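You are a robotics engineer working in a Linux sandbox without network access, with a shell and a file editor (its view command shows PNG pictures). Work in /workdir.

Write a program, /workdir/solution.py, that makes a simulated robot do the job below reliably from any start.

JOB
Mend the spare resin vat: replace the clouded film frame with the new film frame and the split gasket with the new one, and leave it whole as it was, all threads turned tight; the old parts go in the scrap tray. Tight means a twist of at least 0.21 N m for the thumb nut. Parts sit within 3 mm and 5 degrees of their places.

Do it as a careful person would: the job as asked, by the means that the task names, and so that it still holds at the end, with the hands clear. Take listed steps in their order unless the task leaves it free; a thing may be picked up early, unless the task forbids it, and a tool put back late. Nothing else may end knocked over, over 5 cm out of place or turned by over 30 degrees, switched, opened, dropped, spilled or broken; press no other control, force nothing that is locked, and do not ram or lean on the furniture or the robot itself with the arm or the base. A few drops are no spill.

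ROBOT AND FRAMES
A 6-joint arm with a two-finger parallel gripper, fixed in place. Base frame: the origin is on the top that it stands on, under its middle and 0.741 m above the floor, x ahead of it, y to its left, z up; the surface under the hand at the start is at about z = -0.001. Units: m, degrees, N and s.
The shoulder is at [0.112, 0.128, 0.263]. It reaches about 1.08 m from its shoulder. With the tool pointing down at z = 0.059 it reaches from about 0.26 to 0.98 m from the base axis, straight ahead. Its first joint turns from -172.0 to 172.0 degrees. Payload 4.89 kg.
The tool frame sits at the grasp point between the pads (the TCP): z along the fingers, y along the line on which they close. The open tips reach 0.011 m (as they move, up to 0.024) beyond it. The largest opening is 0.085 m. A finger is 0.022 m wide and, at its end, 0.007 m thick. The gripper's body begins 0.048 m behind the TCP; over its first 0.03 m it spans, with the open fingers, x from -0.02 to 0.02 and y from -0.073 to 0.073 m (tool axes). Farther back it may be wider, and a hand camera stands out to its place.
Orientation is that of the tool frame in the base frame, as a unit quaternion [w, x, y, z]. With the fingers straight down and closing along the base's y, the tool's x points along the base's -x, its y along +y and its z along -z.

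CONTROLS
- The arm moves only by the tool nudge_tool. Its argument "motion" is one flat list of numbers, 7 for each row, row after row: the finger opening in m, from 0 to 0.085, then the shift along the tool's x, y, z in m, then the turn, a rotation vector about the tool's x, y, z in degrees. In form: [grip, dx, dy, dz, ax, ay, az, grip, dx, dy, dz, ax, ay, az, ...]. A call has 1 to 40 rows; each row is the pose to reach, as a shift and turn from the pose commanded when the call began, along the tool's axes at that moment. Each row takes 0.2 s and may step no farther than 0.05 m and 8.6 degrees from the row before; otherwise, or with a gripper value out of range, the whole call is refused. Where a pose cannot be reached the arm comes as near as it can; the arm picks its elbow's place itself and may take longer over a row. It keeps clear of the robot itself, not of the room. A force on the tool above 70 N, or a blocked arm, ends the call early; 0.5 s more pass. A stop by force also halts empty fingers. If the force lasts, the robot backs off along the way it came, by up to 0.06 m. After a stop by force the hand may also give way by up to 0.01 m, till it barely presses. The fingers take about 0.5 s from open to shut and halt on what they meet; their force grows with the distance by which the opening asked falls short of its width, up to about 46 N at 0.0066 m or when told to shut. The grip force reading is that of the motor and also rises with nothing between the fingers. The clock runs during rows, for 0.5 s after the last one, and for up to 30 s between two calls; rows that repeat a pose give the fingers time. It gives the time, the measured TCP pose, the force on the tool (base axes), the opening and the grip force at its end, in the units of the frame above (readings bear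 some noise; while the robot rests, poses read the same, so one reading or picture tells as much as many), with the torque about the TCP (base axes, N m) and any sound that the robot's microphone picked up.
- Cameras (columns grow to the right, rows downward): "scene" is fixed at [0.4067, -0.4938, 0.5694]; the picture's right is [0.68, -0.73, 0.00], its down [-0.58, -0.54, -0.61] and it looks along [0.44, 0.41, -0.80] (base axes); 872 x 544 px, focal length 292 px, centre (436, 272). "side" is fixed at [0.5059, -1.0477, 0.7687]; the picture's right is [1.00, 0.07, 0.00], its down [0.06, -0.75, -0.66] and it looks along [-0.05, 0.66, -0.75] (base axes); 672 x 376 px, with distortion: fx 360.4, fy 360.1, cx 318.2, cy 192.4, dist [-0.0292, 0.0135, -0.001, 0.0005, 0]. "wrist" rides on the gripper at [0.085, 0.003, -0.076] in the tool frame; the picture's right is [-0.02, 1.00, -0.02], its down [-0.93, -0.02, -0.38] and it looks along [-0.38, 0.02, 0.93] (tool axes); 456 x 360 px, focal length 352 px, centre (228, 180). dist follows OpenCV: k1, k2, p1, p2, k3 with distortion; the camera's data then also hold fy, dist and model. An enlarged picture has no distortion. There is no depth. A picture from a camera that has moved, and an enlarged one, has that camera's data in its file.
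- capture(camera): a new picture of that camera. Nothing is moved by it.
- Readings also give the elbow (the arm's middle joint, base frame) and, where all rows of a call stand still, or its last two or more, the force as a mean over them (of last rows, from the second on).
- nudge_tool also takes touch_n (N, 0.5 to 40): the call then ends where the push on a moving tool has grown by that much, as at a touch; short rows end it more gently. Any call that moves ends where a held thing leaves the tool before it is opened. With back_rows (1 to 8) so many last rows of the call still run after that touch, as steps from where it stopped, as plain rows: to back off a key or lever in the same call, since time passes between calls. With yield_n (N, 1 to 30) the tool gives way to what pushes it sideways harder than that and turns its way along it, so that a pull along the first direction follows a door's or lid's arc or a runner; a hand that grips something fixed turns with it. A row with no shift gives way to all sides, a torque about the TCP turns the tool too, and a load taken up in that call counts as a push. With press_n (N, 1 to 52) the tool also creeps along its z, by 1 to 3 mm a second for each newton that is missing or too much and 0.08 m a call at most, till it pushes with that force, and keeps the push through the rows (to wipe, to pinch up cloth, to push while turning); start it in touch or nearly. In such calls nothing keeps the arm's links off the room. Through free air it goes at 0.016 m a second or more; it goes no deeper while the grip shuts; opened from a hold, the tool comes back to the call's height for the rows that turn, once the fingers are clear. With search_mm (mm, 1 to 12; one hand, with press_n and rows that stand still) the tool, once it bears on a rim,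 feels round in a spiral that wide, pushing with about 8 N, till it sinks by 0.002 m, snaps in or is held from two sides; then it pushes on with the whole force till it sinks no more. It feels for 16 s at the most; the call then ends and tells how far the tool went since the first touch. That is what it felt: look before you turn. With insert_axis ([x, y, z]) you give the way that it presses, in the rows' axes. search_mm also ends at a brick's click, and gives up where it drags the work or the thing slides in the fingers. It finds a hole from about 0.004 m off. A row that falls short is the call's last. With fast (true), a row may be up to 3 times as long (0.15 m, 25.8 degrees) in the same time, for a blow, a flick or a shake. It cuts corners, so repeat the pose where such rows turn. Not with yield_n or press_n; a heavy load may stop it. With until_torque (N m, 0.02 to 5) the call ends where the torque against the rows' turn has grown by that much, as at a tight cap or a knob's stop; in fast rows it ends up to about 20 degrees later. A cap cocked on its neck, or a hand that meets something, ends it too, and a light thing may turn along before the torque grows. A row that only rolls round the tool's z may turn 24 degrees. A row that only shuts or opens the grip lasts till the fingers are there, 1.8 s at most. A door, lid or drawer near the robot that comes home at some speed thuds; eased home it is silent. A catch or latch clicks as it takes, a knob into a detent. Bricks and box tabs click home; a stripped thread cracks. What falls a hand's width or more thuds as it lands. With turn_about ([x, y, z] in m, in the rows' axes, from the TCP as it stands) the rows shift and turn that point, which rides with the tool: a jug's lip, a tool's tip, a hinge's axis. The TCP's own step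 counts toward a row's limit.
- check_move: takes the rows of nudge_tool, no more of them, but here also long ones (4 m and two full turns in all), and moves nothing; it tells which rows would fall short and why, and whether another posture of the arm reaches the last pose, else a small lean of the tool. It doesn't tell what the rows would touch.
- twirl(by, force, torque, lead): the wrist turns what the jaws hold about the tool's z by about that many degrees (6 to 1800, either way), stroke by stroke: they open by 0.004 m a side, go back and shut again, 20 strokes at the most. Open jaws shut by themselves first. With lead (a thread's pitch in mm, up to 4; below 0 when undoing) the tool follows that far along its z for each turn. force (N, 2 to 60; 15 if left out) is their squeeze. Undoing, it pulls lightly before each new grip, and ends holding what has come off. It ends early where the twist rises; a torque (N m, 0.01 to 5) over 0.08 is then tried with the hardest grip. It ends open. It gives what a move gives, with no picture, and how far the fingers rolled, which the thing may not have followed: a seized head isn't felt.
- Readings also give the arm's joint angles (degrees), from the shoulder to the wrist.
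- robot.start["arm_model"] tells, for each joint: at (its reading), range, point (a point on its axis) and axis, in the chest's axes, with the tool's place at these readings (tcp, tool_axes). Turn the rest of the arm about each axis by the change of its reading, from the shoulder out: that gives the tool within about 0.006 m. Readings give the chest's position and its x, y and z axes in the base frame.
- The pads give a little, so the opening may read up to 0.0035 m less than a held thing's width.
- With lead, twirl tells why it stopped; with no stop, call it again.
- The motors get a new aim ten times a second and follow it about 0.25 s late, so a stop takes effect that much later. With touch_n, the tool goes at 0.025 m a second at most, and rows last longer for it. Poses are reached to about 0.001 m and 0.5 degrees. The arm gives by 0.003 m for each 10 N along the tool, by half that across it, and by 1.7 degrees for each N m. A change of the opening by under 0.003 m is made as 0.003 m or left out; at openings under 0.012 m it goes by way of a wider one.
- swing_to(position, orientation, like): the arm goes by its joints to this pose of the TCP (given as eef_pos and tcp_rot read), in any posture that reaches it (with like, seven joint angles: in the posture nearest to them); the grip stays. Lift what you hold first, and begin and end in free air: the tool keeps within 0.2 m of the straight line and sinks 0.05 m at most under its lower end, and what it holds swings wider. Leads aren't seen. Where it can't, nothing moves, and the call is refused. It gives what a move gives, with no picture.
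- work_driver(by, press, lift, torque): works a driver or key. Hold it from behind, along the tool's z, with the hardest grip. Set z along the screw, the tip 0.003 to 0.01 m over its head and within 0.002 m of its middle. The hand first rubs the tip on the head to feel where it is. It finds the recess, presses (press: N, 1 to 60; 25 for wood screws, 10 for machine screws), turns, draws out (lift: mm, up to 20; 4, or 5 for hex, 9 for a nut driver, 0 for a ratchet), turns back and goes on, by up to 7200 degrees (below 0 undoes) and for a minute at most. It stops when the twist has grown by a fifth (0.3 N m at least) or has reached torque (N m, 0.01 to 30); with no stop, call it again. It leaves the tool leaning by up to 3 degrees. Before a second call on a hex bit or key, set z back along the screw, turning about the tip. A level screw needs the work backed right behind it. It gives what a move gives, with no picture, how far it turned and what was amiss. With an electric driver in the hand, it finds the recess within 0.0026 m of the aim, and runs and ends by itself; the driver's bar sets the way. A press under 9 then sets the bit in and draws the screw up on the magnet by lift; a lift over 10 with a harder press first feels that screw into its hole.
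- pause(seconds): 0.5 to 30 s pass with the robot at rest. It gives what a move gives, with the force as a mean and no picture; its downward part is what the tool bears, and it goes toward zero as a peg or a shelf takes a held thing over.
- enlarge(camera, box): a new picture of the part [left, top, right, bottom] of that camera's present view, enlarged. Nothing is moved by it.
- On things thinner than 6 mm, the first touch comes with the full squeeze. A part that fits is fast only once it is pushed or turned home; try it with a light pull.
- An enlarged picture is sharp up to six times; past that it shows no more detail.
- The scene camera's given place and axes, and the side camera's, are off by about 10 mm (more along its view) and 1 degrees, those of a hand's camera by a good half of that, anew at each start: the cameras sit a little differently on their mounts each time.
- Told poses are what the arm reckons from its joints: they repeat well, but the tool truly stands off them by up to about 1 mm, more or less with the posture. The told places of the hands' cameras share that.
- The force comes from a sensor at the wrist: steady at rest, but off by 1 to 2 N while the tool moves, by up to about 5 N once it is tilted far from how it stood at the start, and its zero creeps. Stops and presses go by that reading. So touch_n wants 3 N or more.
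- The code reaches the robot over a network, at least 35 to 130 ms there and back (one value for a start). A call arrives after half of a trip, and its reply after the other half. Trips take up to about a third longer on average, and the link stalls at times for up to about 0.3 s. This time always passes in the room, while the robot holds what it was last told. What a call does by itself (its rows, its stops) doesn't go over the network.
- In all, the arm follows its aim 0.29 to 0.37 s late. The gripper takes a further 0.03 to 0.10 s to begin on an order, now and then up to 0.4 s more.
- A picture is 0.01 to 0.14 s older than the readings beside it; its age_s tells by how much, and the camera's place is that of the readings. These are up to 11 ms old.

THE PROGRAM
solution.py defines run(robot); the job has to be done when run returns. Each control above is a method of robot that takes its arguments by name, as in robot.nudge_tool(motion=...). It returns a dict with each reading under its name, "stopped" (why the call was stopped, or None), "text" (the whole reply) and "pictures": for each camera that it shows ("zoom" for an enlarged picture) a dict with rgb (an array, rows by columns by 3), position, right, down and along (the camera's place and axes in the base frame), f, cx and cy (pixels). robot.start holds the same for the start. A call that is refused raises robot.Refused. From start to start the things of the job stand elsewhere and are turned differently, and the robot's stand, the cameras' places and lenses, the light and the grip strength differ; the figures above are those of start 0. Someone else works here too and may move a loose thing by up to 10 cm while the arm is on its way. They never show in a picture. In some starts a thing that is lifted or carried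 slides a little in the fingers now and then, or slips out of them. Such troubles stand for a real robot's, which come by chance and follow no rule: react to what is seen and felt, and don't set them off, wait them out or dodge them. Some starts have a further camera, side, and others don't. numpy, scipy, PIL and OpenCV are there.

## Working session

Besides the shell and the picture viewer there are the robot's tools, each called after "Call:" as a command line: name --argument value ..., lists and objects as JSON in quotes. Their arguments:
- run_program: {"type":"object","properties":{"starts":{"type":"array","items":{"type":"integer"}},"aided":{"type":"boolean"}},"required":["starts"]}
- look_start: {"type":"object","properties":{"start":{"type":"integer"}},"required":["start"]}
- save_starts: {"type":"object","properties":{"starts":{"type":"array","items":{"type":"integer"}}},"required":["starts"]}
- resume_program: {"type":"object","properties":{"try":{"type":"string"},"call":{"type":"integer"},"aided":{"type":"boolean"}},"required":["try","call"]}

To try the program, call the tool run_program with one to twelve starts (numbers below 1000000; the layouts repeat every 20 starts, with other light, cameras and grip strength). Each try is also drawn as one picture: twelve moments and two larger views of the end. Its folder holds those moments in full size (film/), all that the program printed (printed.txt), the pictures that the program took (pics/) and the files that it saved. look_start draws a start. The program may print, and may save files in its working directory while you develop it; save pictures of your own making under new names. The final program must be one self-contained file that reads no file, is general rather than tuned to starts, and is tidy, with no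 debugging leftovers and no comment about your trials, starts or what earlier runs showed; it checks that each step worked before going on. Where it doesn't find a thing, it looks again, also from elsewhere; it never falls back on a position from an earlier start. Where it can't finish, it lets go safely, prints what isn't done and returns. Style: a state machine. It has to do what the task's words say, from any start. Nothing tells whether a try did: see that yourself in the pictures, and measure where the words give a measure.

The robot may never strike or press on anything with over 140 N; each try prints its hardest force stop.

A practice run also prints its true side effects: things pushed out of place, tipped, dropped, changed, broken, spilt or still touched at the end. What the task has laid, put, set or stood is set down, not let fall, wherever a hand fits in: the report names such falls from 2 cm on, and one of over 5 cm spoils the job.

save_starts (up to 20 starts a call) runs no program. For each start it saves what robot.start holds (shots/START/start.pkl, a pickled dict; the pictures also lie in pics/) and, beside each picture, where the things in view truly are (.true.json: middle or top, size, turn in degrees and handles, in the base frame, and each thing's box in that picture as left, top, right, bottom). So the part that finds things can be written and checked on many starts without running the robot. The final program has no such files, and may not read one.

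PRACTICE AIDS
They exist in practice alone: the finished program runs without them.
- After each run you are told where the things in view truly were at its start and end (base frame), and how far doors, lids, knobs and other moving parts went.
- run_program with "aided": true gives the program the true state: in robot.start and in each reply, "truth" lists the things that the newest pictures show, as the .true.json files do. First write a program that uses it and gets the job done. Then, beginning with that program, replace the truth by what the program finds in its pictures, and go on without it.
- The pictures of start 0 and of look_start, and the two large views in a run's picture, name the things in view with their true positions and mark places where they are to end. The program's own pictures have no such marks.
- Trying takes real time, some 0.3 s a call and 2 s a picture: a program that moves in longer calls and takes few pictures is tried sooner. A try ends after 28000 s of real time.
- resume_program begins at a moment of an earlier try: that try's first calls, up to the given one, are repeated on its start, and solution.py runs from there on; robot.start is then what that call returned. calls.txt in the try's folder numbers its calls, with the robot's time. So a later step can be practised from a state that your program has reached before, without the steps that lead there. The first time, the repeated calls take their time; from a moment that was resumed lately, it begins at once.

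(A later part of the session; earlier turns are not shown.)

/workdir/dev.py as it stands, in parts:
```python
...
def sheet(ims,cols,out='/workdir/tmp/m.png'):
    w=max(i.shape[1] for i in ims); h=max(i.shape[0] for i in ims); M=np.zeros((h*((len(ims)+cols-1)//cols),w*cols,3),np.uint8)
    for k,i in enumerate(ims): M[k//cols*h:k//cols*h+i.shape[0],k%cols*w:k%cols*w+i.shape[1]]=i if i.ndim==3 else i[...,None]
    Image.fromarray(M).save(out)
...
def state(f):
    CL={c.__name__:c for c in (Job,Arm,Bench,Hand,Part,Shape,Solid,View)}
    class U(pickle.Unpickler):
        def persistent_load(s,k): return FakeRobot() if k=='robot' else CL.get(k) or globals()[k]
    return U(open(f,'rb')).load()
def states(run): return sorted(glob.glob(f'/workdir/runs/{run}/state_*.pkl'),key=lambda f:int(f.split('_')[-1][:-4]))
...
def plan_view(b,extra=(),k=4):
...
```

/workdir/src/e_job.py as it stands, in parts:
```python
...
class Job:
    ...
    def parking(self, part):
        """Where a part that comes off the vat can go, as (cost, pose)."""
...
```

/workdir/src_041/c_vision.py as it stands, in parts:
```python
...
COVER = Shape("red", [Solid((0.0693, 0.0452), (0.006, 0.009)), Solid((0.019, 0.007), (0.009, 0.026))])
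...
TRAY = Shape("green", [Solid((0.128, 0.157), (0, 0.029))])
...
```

Call:
run_program --starts '[148,155,175,212,232,252,195,146,150,153,154,156]'

```text
start 148: the program ran to its end; ended at 1115 s after 769 calls; force stops 0; side effects: none; picture: runs/047_start148/film.png
truly, at the start (base frame, m): vat carrier middle [0.283, -0.506, 0.022], turned -48.0 degrees; new film frame middle [0.216, -0.326, 0.001], turned -44.0 degrees; new gasket middle [0.32, -0.218, 0.001], turned -44.0 degrees; vat body middle [0.283, -0.506, 0.024], turned -48.0 degrees; dust cover middle [0.283, -0.507, 0.047], turned -48.0 degrees; thumb nut middle [0.224, -0.443, 0.05], turned 112.0 degrees; thumb nut middle [0.342, -0.571, 0.048], turned -48.0 degrees; clouded film frame middle [0.283, -0.506, 0.013], turned -48.0 degrees; split gasket middle [0.283, -0.506, 0.016], turned -48.0 degrees; scrap tray top [0.574, -0.627, -0.005], turned -32.0 degrees; scrap tray middle [0.574, -0.627, 0.005], turned -32.0 degrees; leaflet middle [0.616, -0.206, 0.124], turned -33.0 degrees
truly, at the end (base frame, m): vat carrier middle [0.282, -0.507, 0.02], turned -46.0 degrees; new film frame middle [0.282, -0.508, 0.011], turned 133.0 degrees; new gasket middle [0.283, -0.507, 0.014], turned -46.0 degrees; vat body middle [0.283, -0.507, 0.022], turned -46.0 degrees; dust cover middle [0.282, -0.506, 0.045], turned -47.0 degrees; thumb nut middle [0.222, -0.445, 0.047], turned 115.0 degrees; thumb nut middle [0.342, -0.57, 0.047], turned -64.0 degrees; clouded film frame middle [0.606, -0.578, 0.005], turned -32.0 degrees; split gasket middle [0.544, -0.679, 0.005], turned -31.0 degrees; scrap tray top [0.574, -0.627, -0.005], turned -32.0 degrees; scrap tray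 middle [0.574, -0.627, 0.005], turned -32.0 degrees; leaflet middle [0.616, -0.206, 0.124], turned -33.0 degrees
The vat is mended.
['463:stopped in row 9: the held thing left the tool; th']

start 155: the program ran to its end; ended at 1234 s after 802 calls; force stops 0; side effects: none; picture: runs/047_start155/film.png
truly, at the start (base frame, m): vat carrier middle [0.359, -0.758, 0.037], turned 94.0 degrees; new film frame middle [0.3, -0.806, 0.008], turned 99.0 degrees; new gasket middle [0.152, -0.83, 0.008], turned 99.0 degrees; vat body middle [0.359, -0.759, 0.041], turned 94.0 degrees; dust cover middle [0.359, -0.757, 0.066], turned 94.0 degrees; thumb nut middle [0.366, -0.851, 0.076], turned 24.0 degrees; thumb nut middle [0.353, -0.661, 0.06], turned -178.0 degrees; clouded film frame middle [0.359, -0.76, 0.028], turned 94.0 degrees; split gasket middle [0.359, -0.759, 0.031], turned 94.0 degrees; scrap tray top [0.261, -0.444, 0.001], turned -56.0 degrees; scrap tray middle [0.261, -0.444, 0.012], turned -56.0 degrees; leaflet middle [-0.077, -0.565, 0.128], turned 97.0 degrees
truly, at the end (base frame, m): vat carrier middle [0.361, -0.757, 0.029], turned 92.0 degrees; new film frame middle [0.361, -0.758, 0.019], turned 92.0 degrees; new gasket middle [0.361, -0.758, 0.022], turned 92.0 degrees; vat body middle [0.36, -0.757, 0.032], turned 92.0 degrees; dust cover middle [0.359, -0.757, 0.057], turned 92.0 degrees; thumb nut middle [0.364, -0.853, 0.059], turned 65.0 degrees; thumb nut middle [0.357, -0.662, 0.059], turned 52.0 degrees; clouded film frame middle [0.206, -0.483, 0.012], turned -56.0 degrees; split gasket middle [0.315, -0.408, 0.012], turned 124.0 degrees; scrap tray top [0.262, -0.444, 0.001], turned -56.0 degrees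; scrap tray middle [0.262, -0.444, 0.012], turned -56.0 degrees; leaflet middle [-0.077, -0.565, 0.128], turned 97.0 degrees
The vat is mended.

start 175: the program ran to its end; ended at 1287 s after 965 calls; force stops 0; side effects: none; picture: runs/047_start175/film.png
truly, at the start (base frame, m): vat carrier middle [0.359, -0.758, 0.037], turned 94.0 degrees; new film frame middle [0.3, -0.806, 0.008], turned 99.0 degrees; new gasket middle [0.152, -0.83, 0.008], turned 99.0 degrees; vat body middle [0.359, -0.759, 0.041], turned 94.0 degrees; dust cover middle [0.359, -0.757, 0.066], turned 94.0 degrees; thumb nut middle [0.366, -0.851, 0.076], turned 24.0 degrees; thumb nut middle [0.353, -0.661, 0.06], turned -178.0 degrees; clouded film frame middle [0.359, -0.76, 0.028], turned 94.0 degrees; split gasket middle [0.359, -0.759, 0.031], turned 94.0 degrees; scrap tray top [0.262, -0.444, 0.001], turned -56.0 degrees; scrap tray middle [0.262, -0.444, 0.012], turned -56.0 degrees
truly, at the end (base frame, m): vat carrier middle [0.359, -0.758, 0.029], turned 93.0 degrees; new film frame middle [0.359, -0.758, 0.019], turned 93.0 degrees; new gasket middle [0.358, -0.757, 0.022], turned 93.0 degrees; vat body middle [0.359, -0.758, 0.032], turned 93.0 degrees; dust cover middle [0.359, -0.757, 0.057], turned 93.0 degrees; thumb nut middle [0.364, -0.853, 0.059], turned 66.0 degrees; thumb nut middle [0.355, -0.662, 0.059], turned 153.0 degrees; clouded film frame middle [0.206, -0.481, 0.012], turned -56.0 degrees; split gasket middle [0.315, -0.408, 0.012], turned 124.0 degrees; scrap tray top [0.262, -0.444, 0.001], turned -56.0 degrees; scrap tray middle [0.262, -0.444, 0.012], turned -56.0 degrees; leaflet middle [-0.082, -0.567, 0.128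], turned 99.0 degrees
The vat is mended.
['240:stopped in row 8: the held thing left the tool; th']

start 212: the program ran to its end; ended at 1229 s after 969 calls; force stops 0; side effects: none; picture: runs/047_start212/film.png
truly, at the start (base frame, m): vat carrier middle [0.183, 0.399, 0.035], turned 60.0 degrees; new film frame middle [0.129, 0.284, 0.015], turned 63.0 degrees; new gasket middle [-0.006, 0.352, 0.011], turned 60.0 degrees; vat body middle [0.182, 0.399, 0.038], turned 60.0 degrees; dust cover middle [0.18, 0.401, 0.061], turned 60.0 degrees; thumb nut middle [0.135, 0.322, 0.065], turned 24.0 degrees; thumb nut middle [0.227, 0.478, 0.064], turned -63.0 degrees; clouded film frame middle [0.183, 0.399, 0.026], turned 60.0 degrees; split gasket middle [0.183, 0.399, 0.029], turned 60.0 degrees; scrap tray top [0.448, 0.762, 0.004], turned 37.0 degrees
truly, at the end (base frame, m): vat carrier middle [0.173, 0.411, 0.031], turned 60.0 degrees; new film frame middle [0.173, 0.412, 0.021], turned 59.0 degrees; new gasket middle [0.174, 0.412, 0.024], turned 60.0 degrees; vat body middle [0.173, 0.412, 0.033], turned 60.0 degrees; dust cover middle [0.173, 0.411, 0.057], turned 60.0 degrees; thumb nut middle [0.128, 0.333, 0.059], turned -108.0 degrees; thumb nut middle [0.219, 0.489, 0.059], turned 127.0 degrees; clouded film frame middle [0.486, 0.714, 0.015], turned 37.0 degrees; split gasket middle [0.411, 0.812, 0.015], turned 37.0 degrees; scrap tray top [0.449, 0.763, 0.004], turned 37.0 degrees; scrap tray middle [0.449, 0.763, 0.016], turned 37.0 degrees
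The vat is mended.

start 232: the program ran to its end; ended at 1292 s after 1052 calls; force stops 0; side effects: none; picture: runs/047_start232/film.png
truly, at the start (base frame, m): vat carrier middle [0.183, 0.398, 0.036], turned 60.0 degrees; new film frame middle [0.129, 0.283, 0.015], turned 63.0 degrees; new gasket middle [-0.006, 0.352, 0.011], turned 60.0 degrees; vat body middle [0.182, 0.399, 0.038], turned 60.0 degrees; dust cover middle [0.18, 0.401, 0.061], turned 60.0 degrees; thumb nut middle [0.136, 0.322, 0.065], turned 24.0 degrees; thumb nut middle [0.227, 0.478, 0.064], turned -64.0 degrees; clouded film frame middle [0.183, 0.399, 0.026], turned 60.0 degrees; split gasket middle [0.183, 0.399, 0.029], turned 60.0 degrees; scrap tray top [0.449, 0.762, 0.004], turned 37.0 degrees; leaflet middle [0.083, 0.824, 0.128], turned 59.0 degrees
truly, at the end (base frame, m): vat carrier middle [0.174, 0.411, 0.031], turned 60.0 degrees; new film frame middle [0.173, 0.412, 0.021], turned 60.0 degrees; new gasket middle [0.174, 0.412, 0.024], turned 60.0 degrees; vat body middle [0.173, 0.411, 0.033], turned 60.0 degrees; dust cover middle [0.173, 0.412, 0.057], turned 61.0 degrees; thumb nut middle [0.129, 0.333, 0.059], turned -97.0 degrees; thumb nut middle [0.218, 0.49, 0.059], turned 67.0 degrees; clouded film frame middle [0.411, 0.814, 0.015], turned 37.0 degrees; split gasket middle [0.486, 0.715, 0.015], turned 37.0 degrees; scrap tray top [0.449, 0.763, 0.004], turned 37.0 degrees; scrap tray middle [0.449, 0.763, 0.016], turned 37.0 degrees
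The vat is mended.
['716:the new gasket is held fast']

start 252: the program ran to its end; ended at 1283 s after 1172 calls; force stops 0; side effects: none; picture: runs/047_start252/film.png
truly, at the start (base frame, m): vat carrier middle [0.182, 0.399, 0.036], turned 60.0 degrees; new film frame middle [0.128, 0.284, 0.015], turned 64.0 degrees; new gasket middle [-0.006, 0.352, 0.011], turned 60.0 degrees; vat body middle [0.181, 0.4, 0.038], turned 60.0 degrees; dust cover middle [0.179, 0.402, 0.061], turned 60.0 degrees; thumb nut middle [0.135, 0.323, 0.065], turned 24.0 degrees; thumb nut middle [0.226, 0.478, 0.064], turned -63.0 degrees; clouded film frame middle [0.182, 0.399, 0.026], turned 60.0 degrees; split gasket middle [0.182, 0.399, 0.029], turned 60.0 degrees; scrap tray top [0.449, 0.762, 0.004], turned 37.0 degrees
truly, at the end (base frame, m): vat carrier middle [0.173, 0.413, 0.031], turned 60.0 degrees; new film frame middle [0.173, 0.413, 0.021], turned 61.0 degrees; new gasket middle [0.172, 0.413, 0.024], turned 61.0 degrees; vat body middle [0.173, 0.412, 0.033], turned 60.0 degrees; dust cover middle [0.172, 0.412, 0.057], turned 60.0 degrees; thumb nut middle [0.128, 0.334, 0.059], turned 20.0 degrees; thumb nut middle [0.217, 0.491, 0.059], turned 128.0 degrees; clouded film frame middle [0.486, 0.714, 0.015], turned 37.0 degrees; split gasket middle [0.411, 0.813, 0.015], turned 37.0 degrees; scrap tray top [0.449, 0.763, 0.004], turned 37.0 degrees; scrap tray middle [0.449, 0.763, 0.016], turned 37.0 degrees
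The vat is mended.
['988:the fingers did not get the thumb nut']

start 195: the program ran to its end; ended at 1398 s after 894 calls; force stops 0; side effects: none; picture: runs/047_start195/film.png
truly, at the start (base frame, m): vat carrier middle [0.359, -0.758, 0.037], turned 94.0 degrees; new film frame middle [0.3, -0.806, 0.008], turned 99.0 degrees; new gasket middle [0.152, -0.83, 0.008], turned 99.0 degrees; vat body middle [0.359, -0.759, 0.041], turned 94.0 degrees; dust cover middle [0.359, -0.757, 0.066], turned 94.0 degrees; thumb nut middle [0.366, -0.851, 0.076], turned 24.0 degrees; thumb nut middle [0.353, -0.661, 0.06], turned -178.0 degrees; clouded film frame middle [0.359, -0.76, 0.028], turned 94.0 degrees; split gasket middle [0.359, -0.759, 0.031], turned 94.0 degrees; scrap tray top [0.261, -0.444, 0.001], turned -56.0 degrees
truly, at the end (base frame, m): vat carrier middle [0.361, -0.756, 0.029], turned 92.0 degrees; new film frame middle [0.36, -0.757, 0.019], turned 92.0 degrees; new gasket middle [0.361, -0.756, 0.022], turned 92.0 degrees; vat body middle [0.36, -0.756, 0.032], turned 92.0 degrees; dust cover middle [0.36, -0.756, 0.057], turned 92.0 degrees; thumb nut middle [0.365, -0.851, 0.059], turned 105.0 degrees; thumb nut middle [0.358, -0.661, 0.059], turned 113.0 degrees; clouded film frame middle [0.206, -0.48, 0.012], turned -56.0 degrees; split gasket middle [0.316, -0.406, 0.012], turned 124.0 degrees; scrap tray top [0.261, -0.444, 0.001], turned -56.0 degrees; scrap tray middle [0.261, -0.444, 0.012], turned -56.0 degrees; leaflet middle [-0.077, -0.565, 0.128], turned 97.0 degrees
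The vat is mended.
['90:stopped in row 5: the held thing left the tool; th', '136:something is in the way of the dust cover', '517:stopped in row 12: the held thing left the tool; t']

start 146: the program ran to its end; ended at 1032 s after 718 calls; force stops 0; side effects: none; picture: runs/047_start146/film.png
truly, at the start (base frame, m): vat carrier middle [0.633, 0.363, 0.023], turned -137.0 degrees; new film frame middle [0.853, 0.51, 0.003], turned -170.0 degrees; new gasket middle [0.878, 0.362, 0.003], turned -170.0 degrees; vat body middle [0.633, 0.363, 0.025], turned -137.0 degrees; dust cover middle [0.633, 0.363, 0.048], turned -137.0 degrees; thumb nut middle [0.698, 0.424, 0.05], turned -137.0 degrees; thumb nut middle [0.569, 0.301, 0.05], turned -5.0 degrees; clouded film frame middle [0.633, 0.363, 0.013], turned -137.0 degrees; split gasket middle [0.633, 0.363, 0.016], turned -137.0 degrees; scrap tray top [0.252, 0.314, -0.004], turned 177.0 degrees; leaflet middle [0.682, 0.086, 0.123], turned -152.0 degrees
truly, at the end (base frame, m): vat carrier middle [0.633, 0.36, 0.023], turned -137.0 degrees; new film frame middle [0.634, 0.36, 0.013], turned -137.0 degrees; new gasket middle [0.634, 0.36, 0.016], turned -137.0 degrees; vat body middle [0.633, 0.359, 0.025], turned -137.0 degrees; dust cover middle [0.633, 0.359, 0.048], turned -137.0 degrees; thumb nut middle [0.698, 0.421, 0.05], turned -118.0 degrees; thumb nut middle [0.568, 0.3, 0.05], turned 36.0 degrees; clouded film frame middle [0.248, 0.251, 0.007], turned 177.0 degrees; split gasket middle [0.255, 0.373, 0.007], turned 177.0 degrees; scrap tray top [0.252, 0.314, -0.004], turned 177.0 degrees; scrap tray middle [0.252, 0.314, 0.007], turned 177.0 degrees
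The vat is mended.

start 150: the program ran to its end; ended at 1066 s after 686 calls; force stops 0; side effects: none; picture: runs/047_start150/film.png
truly, at the start (base frame, m): vat carrier middle [0.589, 0.155, 0.028], turned 39.0 degrees; new film frame middle [0.348, 0.106, 0.008], turned 25.0 degrees; new gasket middle [0.285, 0.242, 0.008], turned 25.0 degrees; vat body middle [0.589, 0.155, 0.03], turned 39.0 degrees; dust cover middle [0.589, 0.155, 0.054], turned 39.0 degrees; thumb nut middle [0.52, 0.099, 0.056], turned 39.0 degrees; thumb nut middle [0.659, 0.211, 0.056], turned -10.0 degrees; clouded film frame middle [0.589, 0.155, 0.019], turned 39.0 degrees; split gasket middle [0.589, 0.155, 0.022], turned 39.0 degrees; scrap tray top [0.841, 0.317, 0.002], turned 11.0 degrees
truly, at the end (base frame, m): vat carrier middle [0.589, 0.154, 0.028], turned 38.0 degrees; new film frame middle [0.589, 0.155, 0.019], turned -142.0 degrees; new gasket middle [0.589, 0.154, 0.022], turned -142.0 degrees; vat body middle [0.589, 0.155, 0.03], turned 38.0 degrees; dust cover middle [0.589, 0.154, 0.054], turned 38.0 degrees; thumb nut middle [0.518, 0.099, 0.056], turned 33.0 degrees; thumb nut middle [0.659, 0.209, 0.056], turned -50.0 degrees; clouded film frame middle [0.831, 0.377, 0.012], turned -169.0 degrees; split gasket middle [0.855, 0.256, 0.012], turned -169.0 degrees; scrap tray top [0.842, 0.317, 0.002], turned 11.0 degrees; scrap tray middle [0.842, 0.317, 0.012], turned 11.0 degrees
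The vat is mended.

start 153: the program ran to its end; ended at 1115 s after 689 calls; force stops 0; side effects: none; picture: runs/047_start153/film.png
truly, at the start (base frame, m): vat carrier middle [0.16, -0.665, 0.029], turned 119.0 degrees; new film frame middle [0.239, -0.873, 0.009], turned 99.0 degrees; new gasket middle [0.091, -0.895, 0.009], turned 99.0 degrees; vat body middle [0.16, -0.665, 0.031], turned 119.0 degrees; dust cover middle [0.16, -0.665, 0.054], turned 119.0 degrees; thumb nut middle [0.204, -0.742, 0.057], turned 108.0 degrees; thumb nut middle [0.117, -0.587, 0.057], turned 155.0 degrees; clouded film frame middle [0.16, -0.665, 0.02], turned 119.0 degrees; split gasket middle [0.16, -0.665, 0.022], turned 119.0 degrees; scrap tray top [0.182, -0.282, 0.003], turned 99.0 degrees; leaflet middle [-0.127, -0.573, 0.133], turned 98.0 degrees
truly, at the end (base frame, m): vat carrier middle [0.16, -0.664, 0.029], turned 119.0 degrees; new film frame middle [0.159, -0.664, 0.02], turned -61.0 degrees; new gasket middle [0.16, -0.664, 0.022], turned 119.0 degrees; vat body middle [0.16, -0.665, 0.031], turned 119.0 degrees; dust cover middle [0.16, -0.665, 0.054], turned 119.0 degrees; thumb nut middle [0.203, -0.742, 0.056], turned -80.0 degrees; thumb nut middle [0.117, -0.587, 0.056], turned -29.0 degrees; clouded film frame middle [0.121, -0.291, 0.013], turned 98.0 degrees; split gasket middle [0.241, -0.273, 0.013], turned 99.0 degrees; scrap tray top [0.182, -0.282, 0.003], turned 99.0 degrees; scrap tray middle [0.182, -0.282, 0.013], turned 99.0 degrees
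The vat is mended.

start 154: the program ran to its end; ended at 1230 s after 857 calls; force stops 0; side effects: spare vat nut0 on the floor; picture: runs/047_start154/film.png
truly, at the start (base frame, m): vat carrier middle [0.63, 0.144, 0.027], turned 168.0 degrees; new film frame middle [0.918, 0.033, 0.008], turned 170.0 degrees; new gasket middle [0.891, -0.115, 0.008], turned 170.0 degrees; vat body middle [0.63, 0.144, 0.029], turned 168.0 degrees; dust cover middle [0.63, 0.144, 0.053], turned 168.0 degrees; thumb nut middle [0.716, 0.126, 0.054], turned 168.0 degrees; thumb nut middle [0.544, 0.161, 0.055], turned 3.0 degrees; clouded film frame middle [0.63, 0.144, 0.018], turned 168.0 degrees; split gasket middle [0.63, 0.144, 0.021], turned 168.0 degrees; scrap tray top [0.311, 0.107, 0.002], turned 168.0 degrees; leaflet middle [0.606, -0.259, 0.139], turned 168.0 degrees; scrap tray middle [0.311, 0.107, 0.013], turned 168.0 degrees
truly, at the end (base frame, m): vat carrier middle [0.628, 0.144, 0.027], turned 168.0 degrees; new film frame middle [0.628, 0.144, 0.018], turned 168.0 degrees; new gasket middle [0.627, 0.143, 0.021], turned 168.0 degrees; vat body middle [0.627, 0.143, 0.029], turned 168.0 degrees; dust cover middle [0.832, 0.17, 0.01], turned 168.0 degrees; thumb nut middle [0.073, 0.32, -0.731], turned -49.0 degrees; thumb nut middle [0.542, 0.162, 0.054], turned -81.0 degrees; clouded film frame middle [0.323, 0.163, 0.012], turned 168.0 degrees; split gasket middle [0.298, 0.045, 0.012], turned 168.0 degrees; scrap tray top [0.311, 0.106, 0.002], turned 168.0 degrees
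Stopped: the thumb nut is not to be seen. Not done: tighten the second nut, put the vat back, fit the cover, check the work.
['450:stopped in row 10: the held thing left the tool; t', '474:the fingers did not get the new gasket', '513:stopped in row 18: the held thing left the tool; t', '730:stopped in row 8: the held thing left the tool; th', '756:the thumb nut is not to be seen', '789:the thumb nut is not to be seen', '822:the thumb nut is not to be seen', '855:the thumb nut is not to be seen']

start 156: the program ran to its end; ended at 1195 s after 874 calls; force stops 0; side effects: none; picture: runs/047_start156/film.png
truly, at the start (base frame, m): vat carrier middle [0.11, 0.731, 0.031], turned -121.0 degrees; new film frame middle [0.263, 0.953, 0.01], turned -133.0 degrees; new gasket middle [0.372, 0.85, 0.01], turned -133.0 degrees; vat body middle [0.11, 0.731, 0.034], turned -121.0 degrees; dust cover middle [0.11, 0.731, 0.059], turned -121.0 degrees; thumb nut middle [0.16, 0.812, 0.062], turned -142.0 degrees; thumb nut middle [0.061, 0.649, 0.061], turned -121.0 degrees; clouded film frame middle [0.11, 0.731, 0.021], turned -121.0 degrees; split gasket middle [0.11, 0.731, 0.024], turned -121.0 degrees; scrap tray top [0.002, 0.372, 0.003], turned -127.0 degrees; scrap tray middle [0.002, 0.372, 0.014], turned -127.0 degrees; leaflet middle [0.435, 0.549, 0.133], turned -121.0 degrees
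truly, at the end (base frame, m): vat carrier middle [0.111, 0.73, 0.031], turned -121.0 degrees; new film frame middle [0.112, 0.731, 0.021], turned -121.0 degrees; new gasket middle [0.111, 0.73, 0.024], turned -122.0 degrees; vat body middle [0.111, 0.73, 0.033], turned -122.0 degrees; dust cover middle [0.111, 0.731, 0.059], turned -121.0 degrees; thumb nut middle [0.16, 0.811, 0.061], turned -105.0 degrees; thumb nut middle [0.061, 0.649, 0.061], turned 42.0 degrees; clouded film frame middle [0.055, 0.332, 0.014], turned -127.0 degrees; split gasket middle [-0.05, 0.411, 0.014], turned -127.0 degrees; scrap tray top [0.002, 0.372, 0.003], turned -127.0 degrees; scrap tray middle [0.002, 0.372, 0.014], turned -127.0 degrees
The vat is mended.
['91:something is in the way of the dust cover']
```

```bash
cd /workdir && cp -r src src_047; ./lf 047_start154 722 733 | cut -c1-190; echo; grep -H -B1 "SETBACK.*left the tool" runs/0{28,29,33,34,41,46,47}*/log.txt | grep " \. n" | sed 's/runs.//; s/.log.txt-/ /; s/  */ /g; s/j6.* w / w /; s/: the held.*//' | cut -c1-150; echo; ./lf 047_start156 78 100 | cut -c1-170; ./lf 047_start232 708 718 | cut -c1-170
```

```text
[723 1062s] . n 1 [0.5765, 0.2544, 0.1029] j6 115.5 F [0.1, 0.3, 0.4] T [-0.03, 0.02, 0.01] w 0.0345 
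[724 1063s] . n 2 [0.5766, 0.2543, 0.054] j6 115.6 F [-0.1, 0.1, 0.2] T [0.02, 0.0, -0.01] w 0.0345 
[725 1064s] . p 0 {'seconds': 0.5} [0.5765, 0.2542, 0.0538] j6 115.6 F [-0.08, 0.27, 0.07] T [0.0, 0.01, -0.02] w 0.0345 
[726 1066s] . n 8 {'touch_n': 6} [0.5765, 0.2544, 0.0234] j6 115.6 F [-0.1, 0.1, 0.0] T [0.01, 0.01, 0.02] w 0.0345 
[727 1068s] . n 1 [0.5765, 0.2544, 0.0234] j6 115.4 F [-0.16, 0.39, 0.13] T [-0.04, -0.03, 0.02] w 0.0239 
[728 1073s] . n 20 {'touch_n': 7} [0.5764, 0.2538, 0.1028] j6 115.4 F [0.0, 0.2, -0.6] T [-0.01, 0.01, -0.02] w 0.0239 
[730 1075s] . n 22 [0.6175, 0.2245, 0.1029] j6 60.9 F [-0.3, 0.3, 0.5] T [-0.04, -0.03, 0.0] w 0.0 stopped in row 8: the held thing left the tool; the commanded pose is heard:
[730 1075s] SETBACK screw_on stopped in row 8: the held thing left the tool; the commanded pose is now the measured one
[730 1075s] RECOVER
[731 1076s] . n 1 [0.6175, 0.2244, 0.1028] j6 60.8 F [-0.24, 0.41, 0.2] T [-0.09, -0.01, 0.01] w 0.0108 
[732 1077s] . n 1 [0.6175, 0.2244, 0.1028] j6 60.8 F [-0.27, 0.44, 0.2] T [-0.09, -0.05, 0.01] w 0.0108 

028_start14 [254 372s] . n 13 {'touch_n': 10} [0.6199, 0.1023, 0.1097]  w 0.0 stopped in row 12
028_start14 [348 506s] . n 11 [0.682, 0.1887, 0.1068]  w 0.0 stopped in row 9
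028_start5 [261 374s] . n 6 [0.5971, 0.036, 0.1123]  w 0.0 stopped in row 5
033_start43 [515 753s] . n 21 {'touch_n': 7} [0.469, -0.0364, 0.0587]  w 0.0 stopped in row 9
033_start45 [432 597s] . n 22 [0.5123, -0.1216, 0.1005]  w 0.0 stopped in row 22
033_start45 [500 687s] . n 20 {'touch_n': 7} [0.4278, 0.0249, 0.0711]  w 0.0 stopped in row 13
033_start49 [321 453s] . n 16 {'touch_n': 10} [0.6683, 0.0042, 0.0858]  w 0.0 stopped in row 10
033_start52 [820 1096s] . n 19 [0.2487, 0.4613, 0.076]  w 0.0 stopped in row 9
033_start52 [917 1244s] . n 21 {'touch_n': 7} [0.2809, 0.352, 0.0964]  w 0.0 stopped in row 17
034_start71 [722 1025s] . n 21 {'touch_n': 7} [0.08, 0.3836, 0.0989]  w 0.0 stopped in row 17
034_start71 [770 1065s] . n 13 [0.1744, 0.3382, 0.119]  w 0.0 stopped in row 4
034_start72 [684 849s] . n 1 [0.1777, 0.5892, 0.0603]  w 0.0 stopped in row 1
034_start72 [716 898s] . n 3 [0.181, 0.5845, 0.0369]  w 0.0 stopped in row 1
034_start72 [850 1023s] . n 19 {'touch_n': 7} [0.1945, 0.5126, 0.0633]  w 0.0 stopped in row 7
034_start72 [937 1078s] . n 22 [0.0059, 0.4841, 0.1118]  w 0.0 stopped in row 13
034_start78 [489 636s] . n 20 {'touch_n': 10} [0.2794, -0.5529, 0.0791]  w 0.0 stopped in row 11
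041_start112 [702 825s] . n 21 {'touch_n': 7} [-0.0358, 0.4153, 0.0728]  w 0.0 stopped in row 11
041_start127 [474 656s] . n 15 [0.3245, -0.7759, 0.095]  w 0.0 stopped in row 15
047_start148 [463 644s] . n 20 {'touch_n': 7} [0.2555, -0.2303, 0.0505]  w 0.0 stopped in row 9
047_start154 [450 641s] . n 20 {'touch_n': 7} [0.9393, -0.0678, 0.0601]  w 0.0 stopped in row 10
047_start154 [513 730s] . n 20 {'touch_n': 7} [0.9003, -0.0315, 0.0937]  w 0.0 stopped in row 18
047_start154 [730 1075s] . n 22 [0.6175, 0.2245, 0.1029]  w 0.0 stopped in row 8
047_start175 [240 237s] . n 18 [0.3495, -0.7511, 0.0945]  w 0.0 stopped in row 8
047_start195 [90 108s] . n 18 [0.4316, -0.5907, 0.1186]  w 0.0 stopped in row 5
047_start195 [517 797s] . n 22 {'touch_n': 7} [0.2409, -0.8203, 0.0687]  w 0.0 stopped in row 12

[78 79s] found dust cover (110.2,731.0,44.2 y58.8 t0.0) 
[80 79s] plan dust cover grip (-0.0,-0.0,37.8 y180.0 t0.0) goal (-53.9,603.5,-1.8 y38.8 t0.0) strain [0.0, 0.0]
[82 84s] . n 12 [0.1105, 0.7313, 0.1213] j6 16.7 F [0.2, 0.1, 0.4] T [-0.04, 0.03, -0.01] w 0.0257 
[83 85s] . n 1 [0.1106, 0.7312, 0.1119] j6 16.8 F [-0.2, 0.1, 0.1] T [0.0, -0.05, 0.0] w 0.0257 
[84 86s] . p 0 {'seconds': 0.5} [0.1106, 0.7311, 0.1118] j6 16.8 F [-0.09, -0.07, 0.12] T [0.01, -0.01, 0.0] w 0.0257 
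[85 88s] . n 8 {'touch_n': 6} [0.1105, 0.7311, 0.0822] j6 16.8 F [-0.2, 0.0, 0.3] T [-0.02, -0.03, 0.0] w 0.0257 
[86 90s] . n 1 [0.1104, 0.731, 0.0824] j6 16.4 F [-0.17, -0.21, 0.95] T [-0.19, 0.32, 0.05] w 0.0144 
[87 92s] . n 10 {'touch_n': 7} [0.1099, 0.7308, 0.1211] j6 16.5 F [0.1, 0.0, -1.3] T [-0.02, 0.01, -0.03] w 0.0144 
[89 95s] . n 6 [-0.0541, 0.6033, 0.1207] j6 49.2 F [0.4, -0.3, -0.9] T [0.04, 0.07, -0.01] w 0.0144 
[90 99s] . n 22 {'touch_n': 4} [-0.0539, 0.6032, 0.0603] j6 49.1 F [0.3, -0.5, -0.4] T [0.05, 0.04, 0.0] w 0.0144 TOUCH r18
[91 100s] . n 10 {'touch_n': 4} [-0.0539, 0.6035, 0.0602] j6 49.2 F [-0.1, 0.0, 0.6] T [0.01, -0.02, 0.0] w 0.0144 TOUCH r2
[91 100s] lowered dust cover 24.1
[91 100s] SETBACK take_off something is in the way of the dust cover
[91 100s] RECOVER
[92 104s] . n 16 {'touch_n': 7} [-0.0539, 0.6033, 0.1217] j6 49.1 F [0.2, -0.1, -1.4] T [0.01, 0.04, -0.02] w 0.0144 
[93 104s] plan dust cover grip (-0.0,-0.0,37.8 y180.0 t0.0) goal (-8.9,603.5,-1.8 y-26.0 t0.0) strain [0.0, 0.0]
[95 108s] . n 9 [-0.0089, 0.6032, 0.1216] j6 109.8 F [-0.3, -0.1, -0.6] T [-0.02, -0.06, -0.01] w 0.0144 
[96 113s] . n 22 {'touch_n': 4} [-0.0085, 0.6037, 0.0365] j6 109.7 F [0.3, 0.0, 0.2] T [0.01, -0.03, 0.02] w 0.0144 
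[97 114s] . n 3 {'touch_n': 4} [-0.0089, 0.6041, 0.0363] j6 109.7 F [-0.1, 0.1, 0.9] T [0.06, -0.09, 0.04] w 0.0144 TOUCH r2
[97 114s] lowered dust cover 0.2
[98 115s] . n 1 [-0.0092, 0.6032, 0.0363] j6 109.7 F [0.13, -0.13, 0.56] T [0.0, 0.01, 0.01] w 0.0252 
[99 117s] . n 4 [-0.0091, 0.6034, 0.1134] j6 109.7 F [-0.1, 0.3, -0.1] T [-0.07, -0.01, -0.01] w 0.0252 
[99 117s] STATE take the cover off
[99 117s] STATE stand the vat free
[99 117s] STATE take the first nut off
[709 742s] . n 13 [0.0228, 0.2899, 0.1129] j6 9.8 F [0.3, 0.1, 0.4] T [-0.04, 0.04, 0.01] w 0.0151 
[710 743s] . n 2 [0.0234, 0.2895, 0.0615] j6 9.7 F [0.2, 0.4, 0.8] T [-0.09, 0.03, 0.0] w 0.0151 
[711 744s] . p 0 {'seconds': 0.5} [0.0234, 0.2896, 0.0615] j6 9.8 F [0.21, 0.11, 0.6] T [-0.02, 0.02, -0.01] w 0.0151 
[712 746s] . n 8 {'touch_n': 6} [0.0235, 0.2898, 0.0311] j6 9.8 F [-0.1, 0.4, 1.0] T [-0.08, -0.03, 0.01] w 0.0151 
[713 748s] . n 1 [0.0235, 0.2897, 0.0311] j6 9.8 F [-0.1, -0.06, 1.08] T [-0.59, 0.23, 0.03] w 0.0048 
[714 748s] . n 21 {'touch_n': 7} [0.0235, 0.2897, 0.031] j6 9.8 F [0.0, -0.3, 1.8] T [0.29, -0.18, -0.02] w 0.0048 TOUCH r1
[715 749s] . n 21 {'touch_n': 7} [0.0235, 0.2899, 0.0314] j6 9.8 F [-0.3, 0.3, 0.3] T [-0.08, -0.06, -0.01] w 0.0048 TOUCH r1
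[716 750s] . n 1 {'touch_n': 10} [0.0235, 0.2898, 0.0311] j6 9.8 F [0.7, 0.4, 0.1] T [-0.1, 0.05, 0.0] w 0.0048 
[716 750s] SETBACK put_on the new gasket is held fast
[716 750s] RECOVER
[717 751s] . n 1 [0.0228, 0.2899, 0.0308] j6 10.0 F [0.26, 0.06, 0.38] T [-0.04, 0.03, 0.01] w 0.016 
[718 753s] . n 4 [0.0226, 0.2891, 0.1114] j6 10.0 F [0.4, -0.5, 0.3] T [0.05, 0.04, -0.01] w 0.016 
[718 753s] STATE fit the new gasket
```

View /workdir/runs/047_start154/film.png

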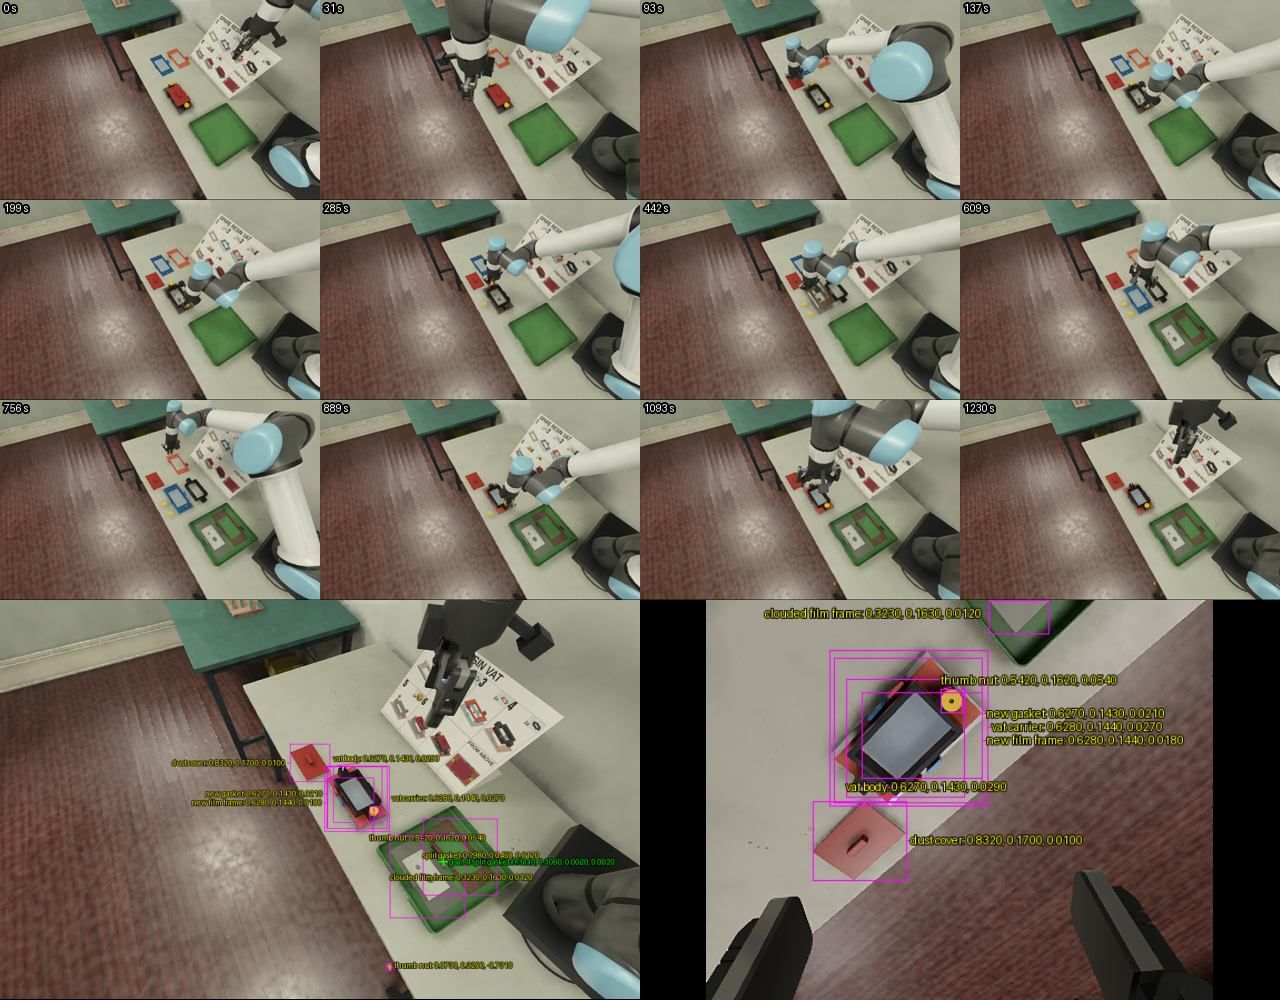

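```bash
cd /workdir && for x in "033_start43 515" "033_start52 820" "033_start52 917" "034_start72 850" "034_start72 937" "034_start71 722" "034_start71 770"; do set -- $x; echo == $x; ./lg $1 $(($2-12)) $(($2+45)) "found thumb|SETBACK|plan" | cut -c1-110 | head -6; done; cat > tmp/v1.py <<'EOF'
from dev import *
ims=[]
for r in ('047_start156','047_start195'):
    j=state(states(r)[1]); b=j.bench
    ims.append(plan_view(b,[(TRAY,b.tray)]+[(COVER,p) for _,p in j.parking(b.cover)[:1]],k=3))
sheet(ims,2)
EOF
./py tmp/v1.py; ./lg 047_start195 76 140 "found|SETBACK|plan|lowered" | cut -c1-130
```

```text
== 033_start43 515
[507 742s] found thumb nut (468.7,-36.5,-2.8 y160.8 t0.0) 
[509 742s] plan thumb nut grip (0.0,0.0,29.6 y0.0 t0.0) goal (698.5,51.9,47.5 y99.0 t0.0) strain [0.0, 0.0]
[515 753s] SETBACK screw_on stopped in row 9: the held thing left the tool; the commanded pose is now the meas
[531 774s] found thumb nut (469.2,-39.0,-2.8 y160.8 t0.0) 
[533 774s] plan thumb nut grip (0.0,0.0,29.6 y0.0 t0.0) goal (698.5,51.9,47.5 y99.0 t0.0) strain [0.0, 0.0]
[538 783s] SETBACK screw_on the fingers did not get the thumb nut
== 033_start52 820
[813 1082s] plan carrier grip (-45.5,50.1,26.5 y180.0 t0.0) goal (230.4,517.1,2.9 y81.0 t0.0) strain [0.0, 0.0
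[820 1096s] SETBACK free_vat stopped in row 9: the held thing left the tool; the commanded pose is now the mea
[845 1131s] plan carrier grip (-45.5,50.1,26.5 y180.0 t0.0) goal (230.4,517.1,2.9 y80.8 t0.0) strain [0.0, 0.0
== 033_start52 917
[911 1230s] plan new frame grip (0.0,56.7,30.6 y0.0 t0.0) goal (228.6,518.5,9.3 y-98.8 t1.7) strain [0.0, 0.0]
[917 1244s] SETBACK put_on stopped in row 17: the held thing left the tool; the commanded pose is now the meas
[949 1286s] plan new frame grip (0.0,-56.7,30.6 y0.0 t0.0) goal (228.4,518.6,9.5 y-98.8 t1.8) strain [0.0, 0.0
== 034_start72 850
[843 1005s] plan new frame grip (0.0,56.8,30.6 y0.0 t0.0) goal (-242.9,211.9,1.2 y36.4 t0.0) strain [0.0, 0.0]
[850 1023s] SETBACK take_off stopped in row 7: the held thing left the tool; the commanded pose is now the mea
[850 1023s] SETBACK put_on stopped in row 7: the held thing left the tool; the commanded pose is now the measu
== 034_start72 937
[937 1078s] SETBACK take_off stopped in row 13: the held thing left the tool; the commanded pose is now the me
[937 1078s] SETBACK put_on stopped in row 13: the held thing left the tool; the commanded pose is now the meas
[968 1112s] plan new frame grip (0.0,56.8,30.6 y0.0 t0.0) goal (147.1,456.9,1.2 y150.8 t0.0) strain [np.float6
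== 034_start71 722
[716 1016s] plan dust cover grip (0.0,0.0,37.3 y0.0 t0.0) goal (324.3,78.0,43.4 y152.5 t0.0) strain [0.0, np.f
[722 1025s] SETBACK put_on stopped in row 17: the held thing left the tool; the commanded pose is now the meas
[762 1052s] plan dust cover grip (0.0,0.0,37.3 y0.0 t0.0) goal (324.3,78.0,43.4 y152.5 t0.0) strain [0.0, np.f
== 034_start71 770
[762 1052s] plan dust cover grip (0.0,0.0,37.3 y0.0 t0.0) goal (324.3,78.0,43.4 y152.5 t0.0) strain [0.0, np.f
[770 1065s] SETBACK put_on stopped in row 4: the held thing left the tool; the commanded pose is now the measu
[813 1102s] plan dust cover grip (0.0,0.0,37.3 y0.0 t0.0) goal (324.3,78.0,43.4 y152.5 t0.0) strain [0.0, np.f
[79 93s] found dust cover (359.5,-757.2,50.1 y94.0 t4.4) 
[81 93s] plan dust cover grip (0.0,0.0,37.9 y0.0 t0.0) goal (397.6,-180.9,-4.9 y94.0 t0.0) strain [0.0, 0.0]
[90 108s] SETBACK take_off stopped in row 5: the held thing left the tool; the commanded pose is now the measured one
[113 139s] found dust cover (448.1,-637.6,0.4 y120.3 t9.0) 
[123 155s] found dust cover (448.4,-637.6,0.7 y120.1 t9.8) 
[125 155s] plan dust cover grip (0.0,0.0,37.9 y0.0 t0.0) goal (407.6,-585.9,-4.9 y-174.9 t0.0) strain [0.0, 0.0]
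[136 180s] lowered dust cover 22.6
[136 180s] SETBACK take_off something is in the way of the dust cover
[138 184s] plan dust cover grip (0.0,0.0,37.9 y0.0 t0.0) goal (397.6,-180.9,-4.9 y95.2 t0.0) strain [0.0, 0.0]
```

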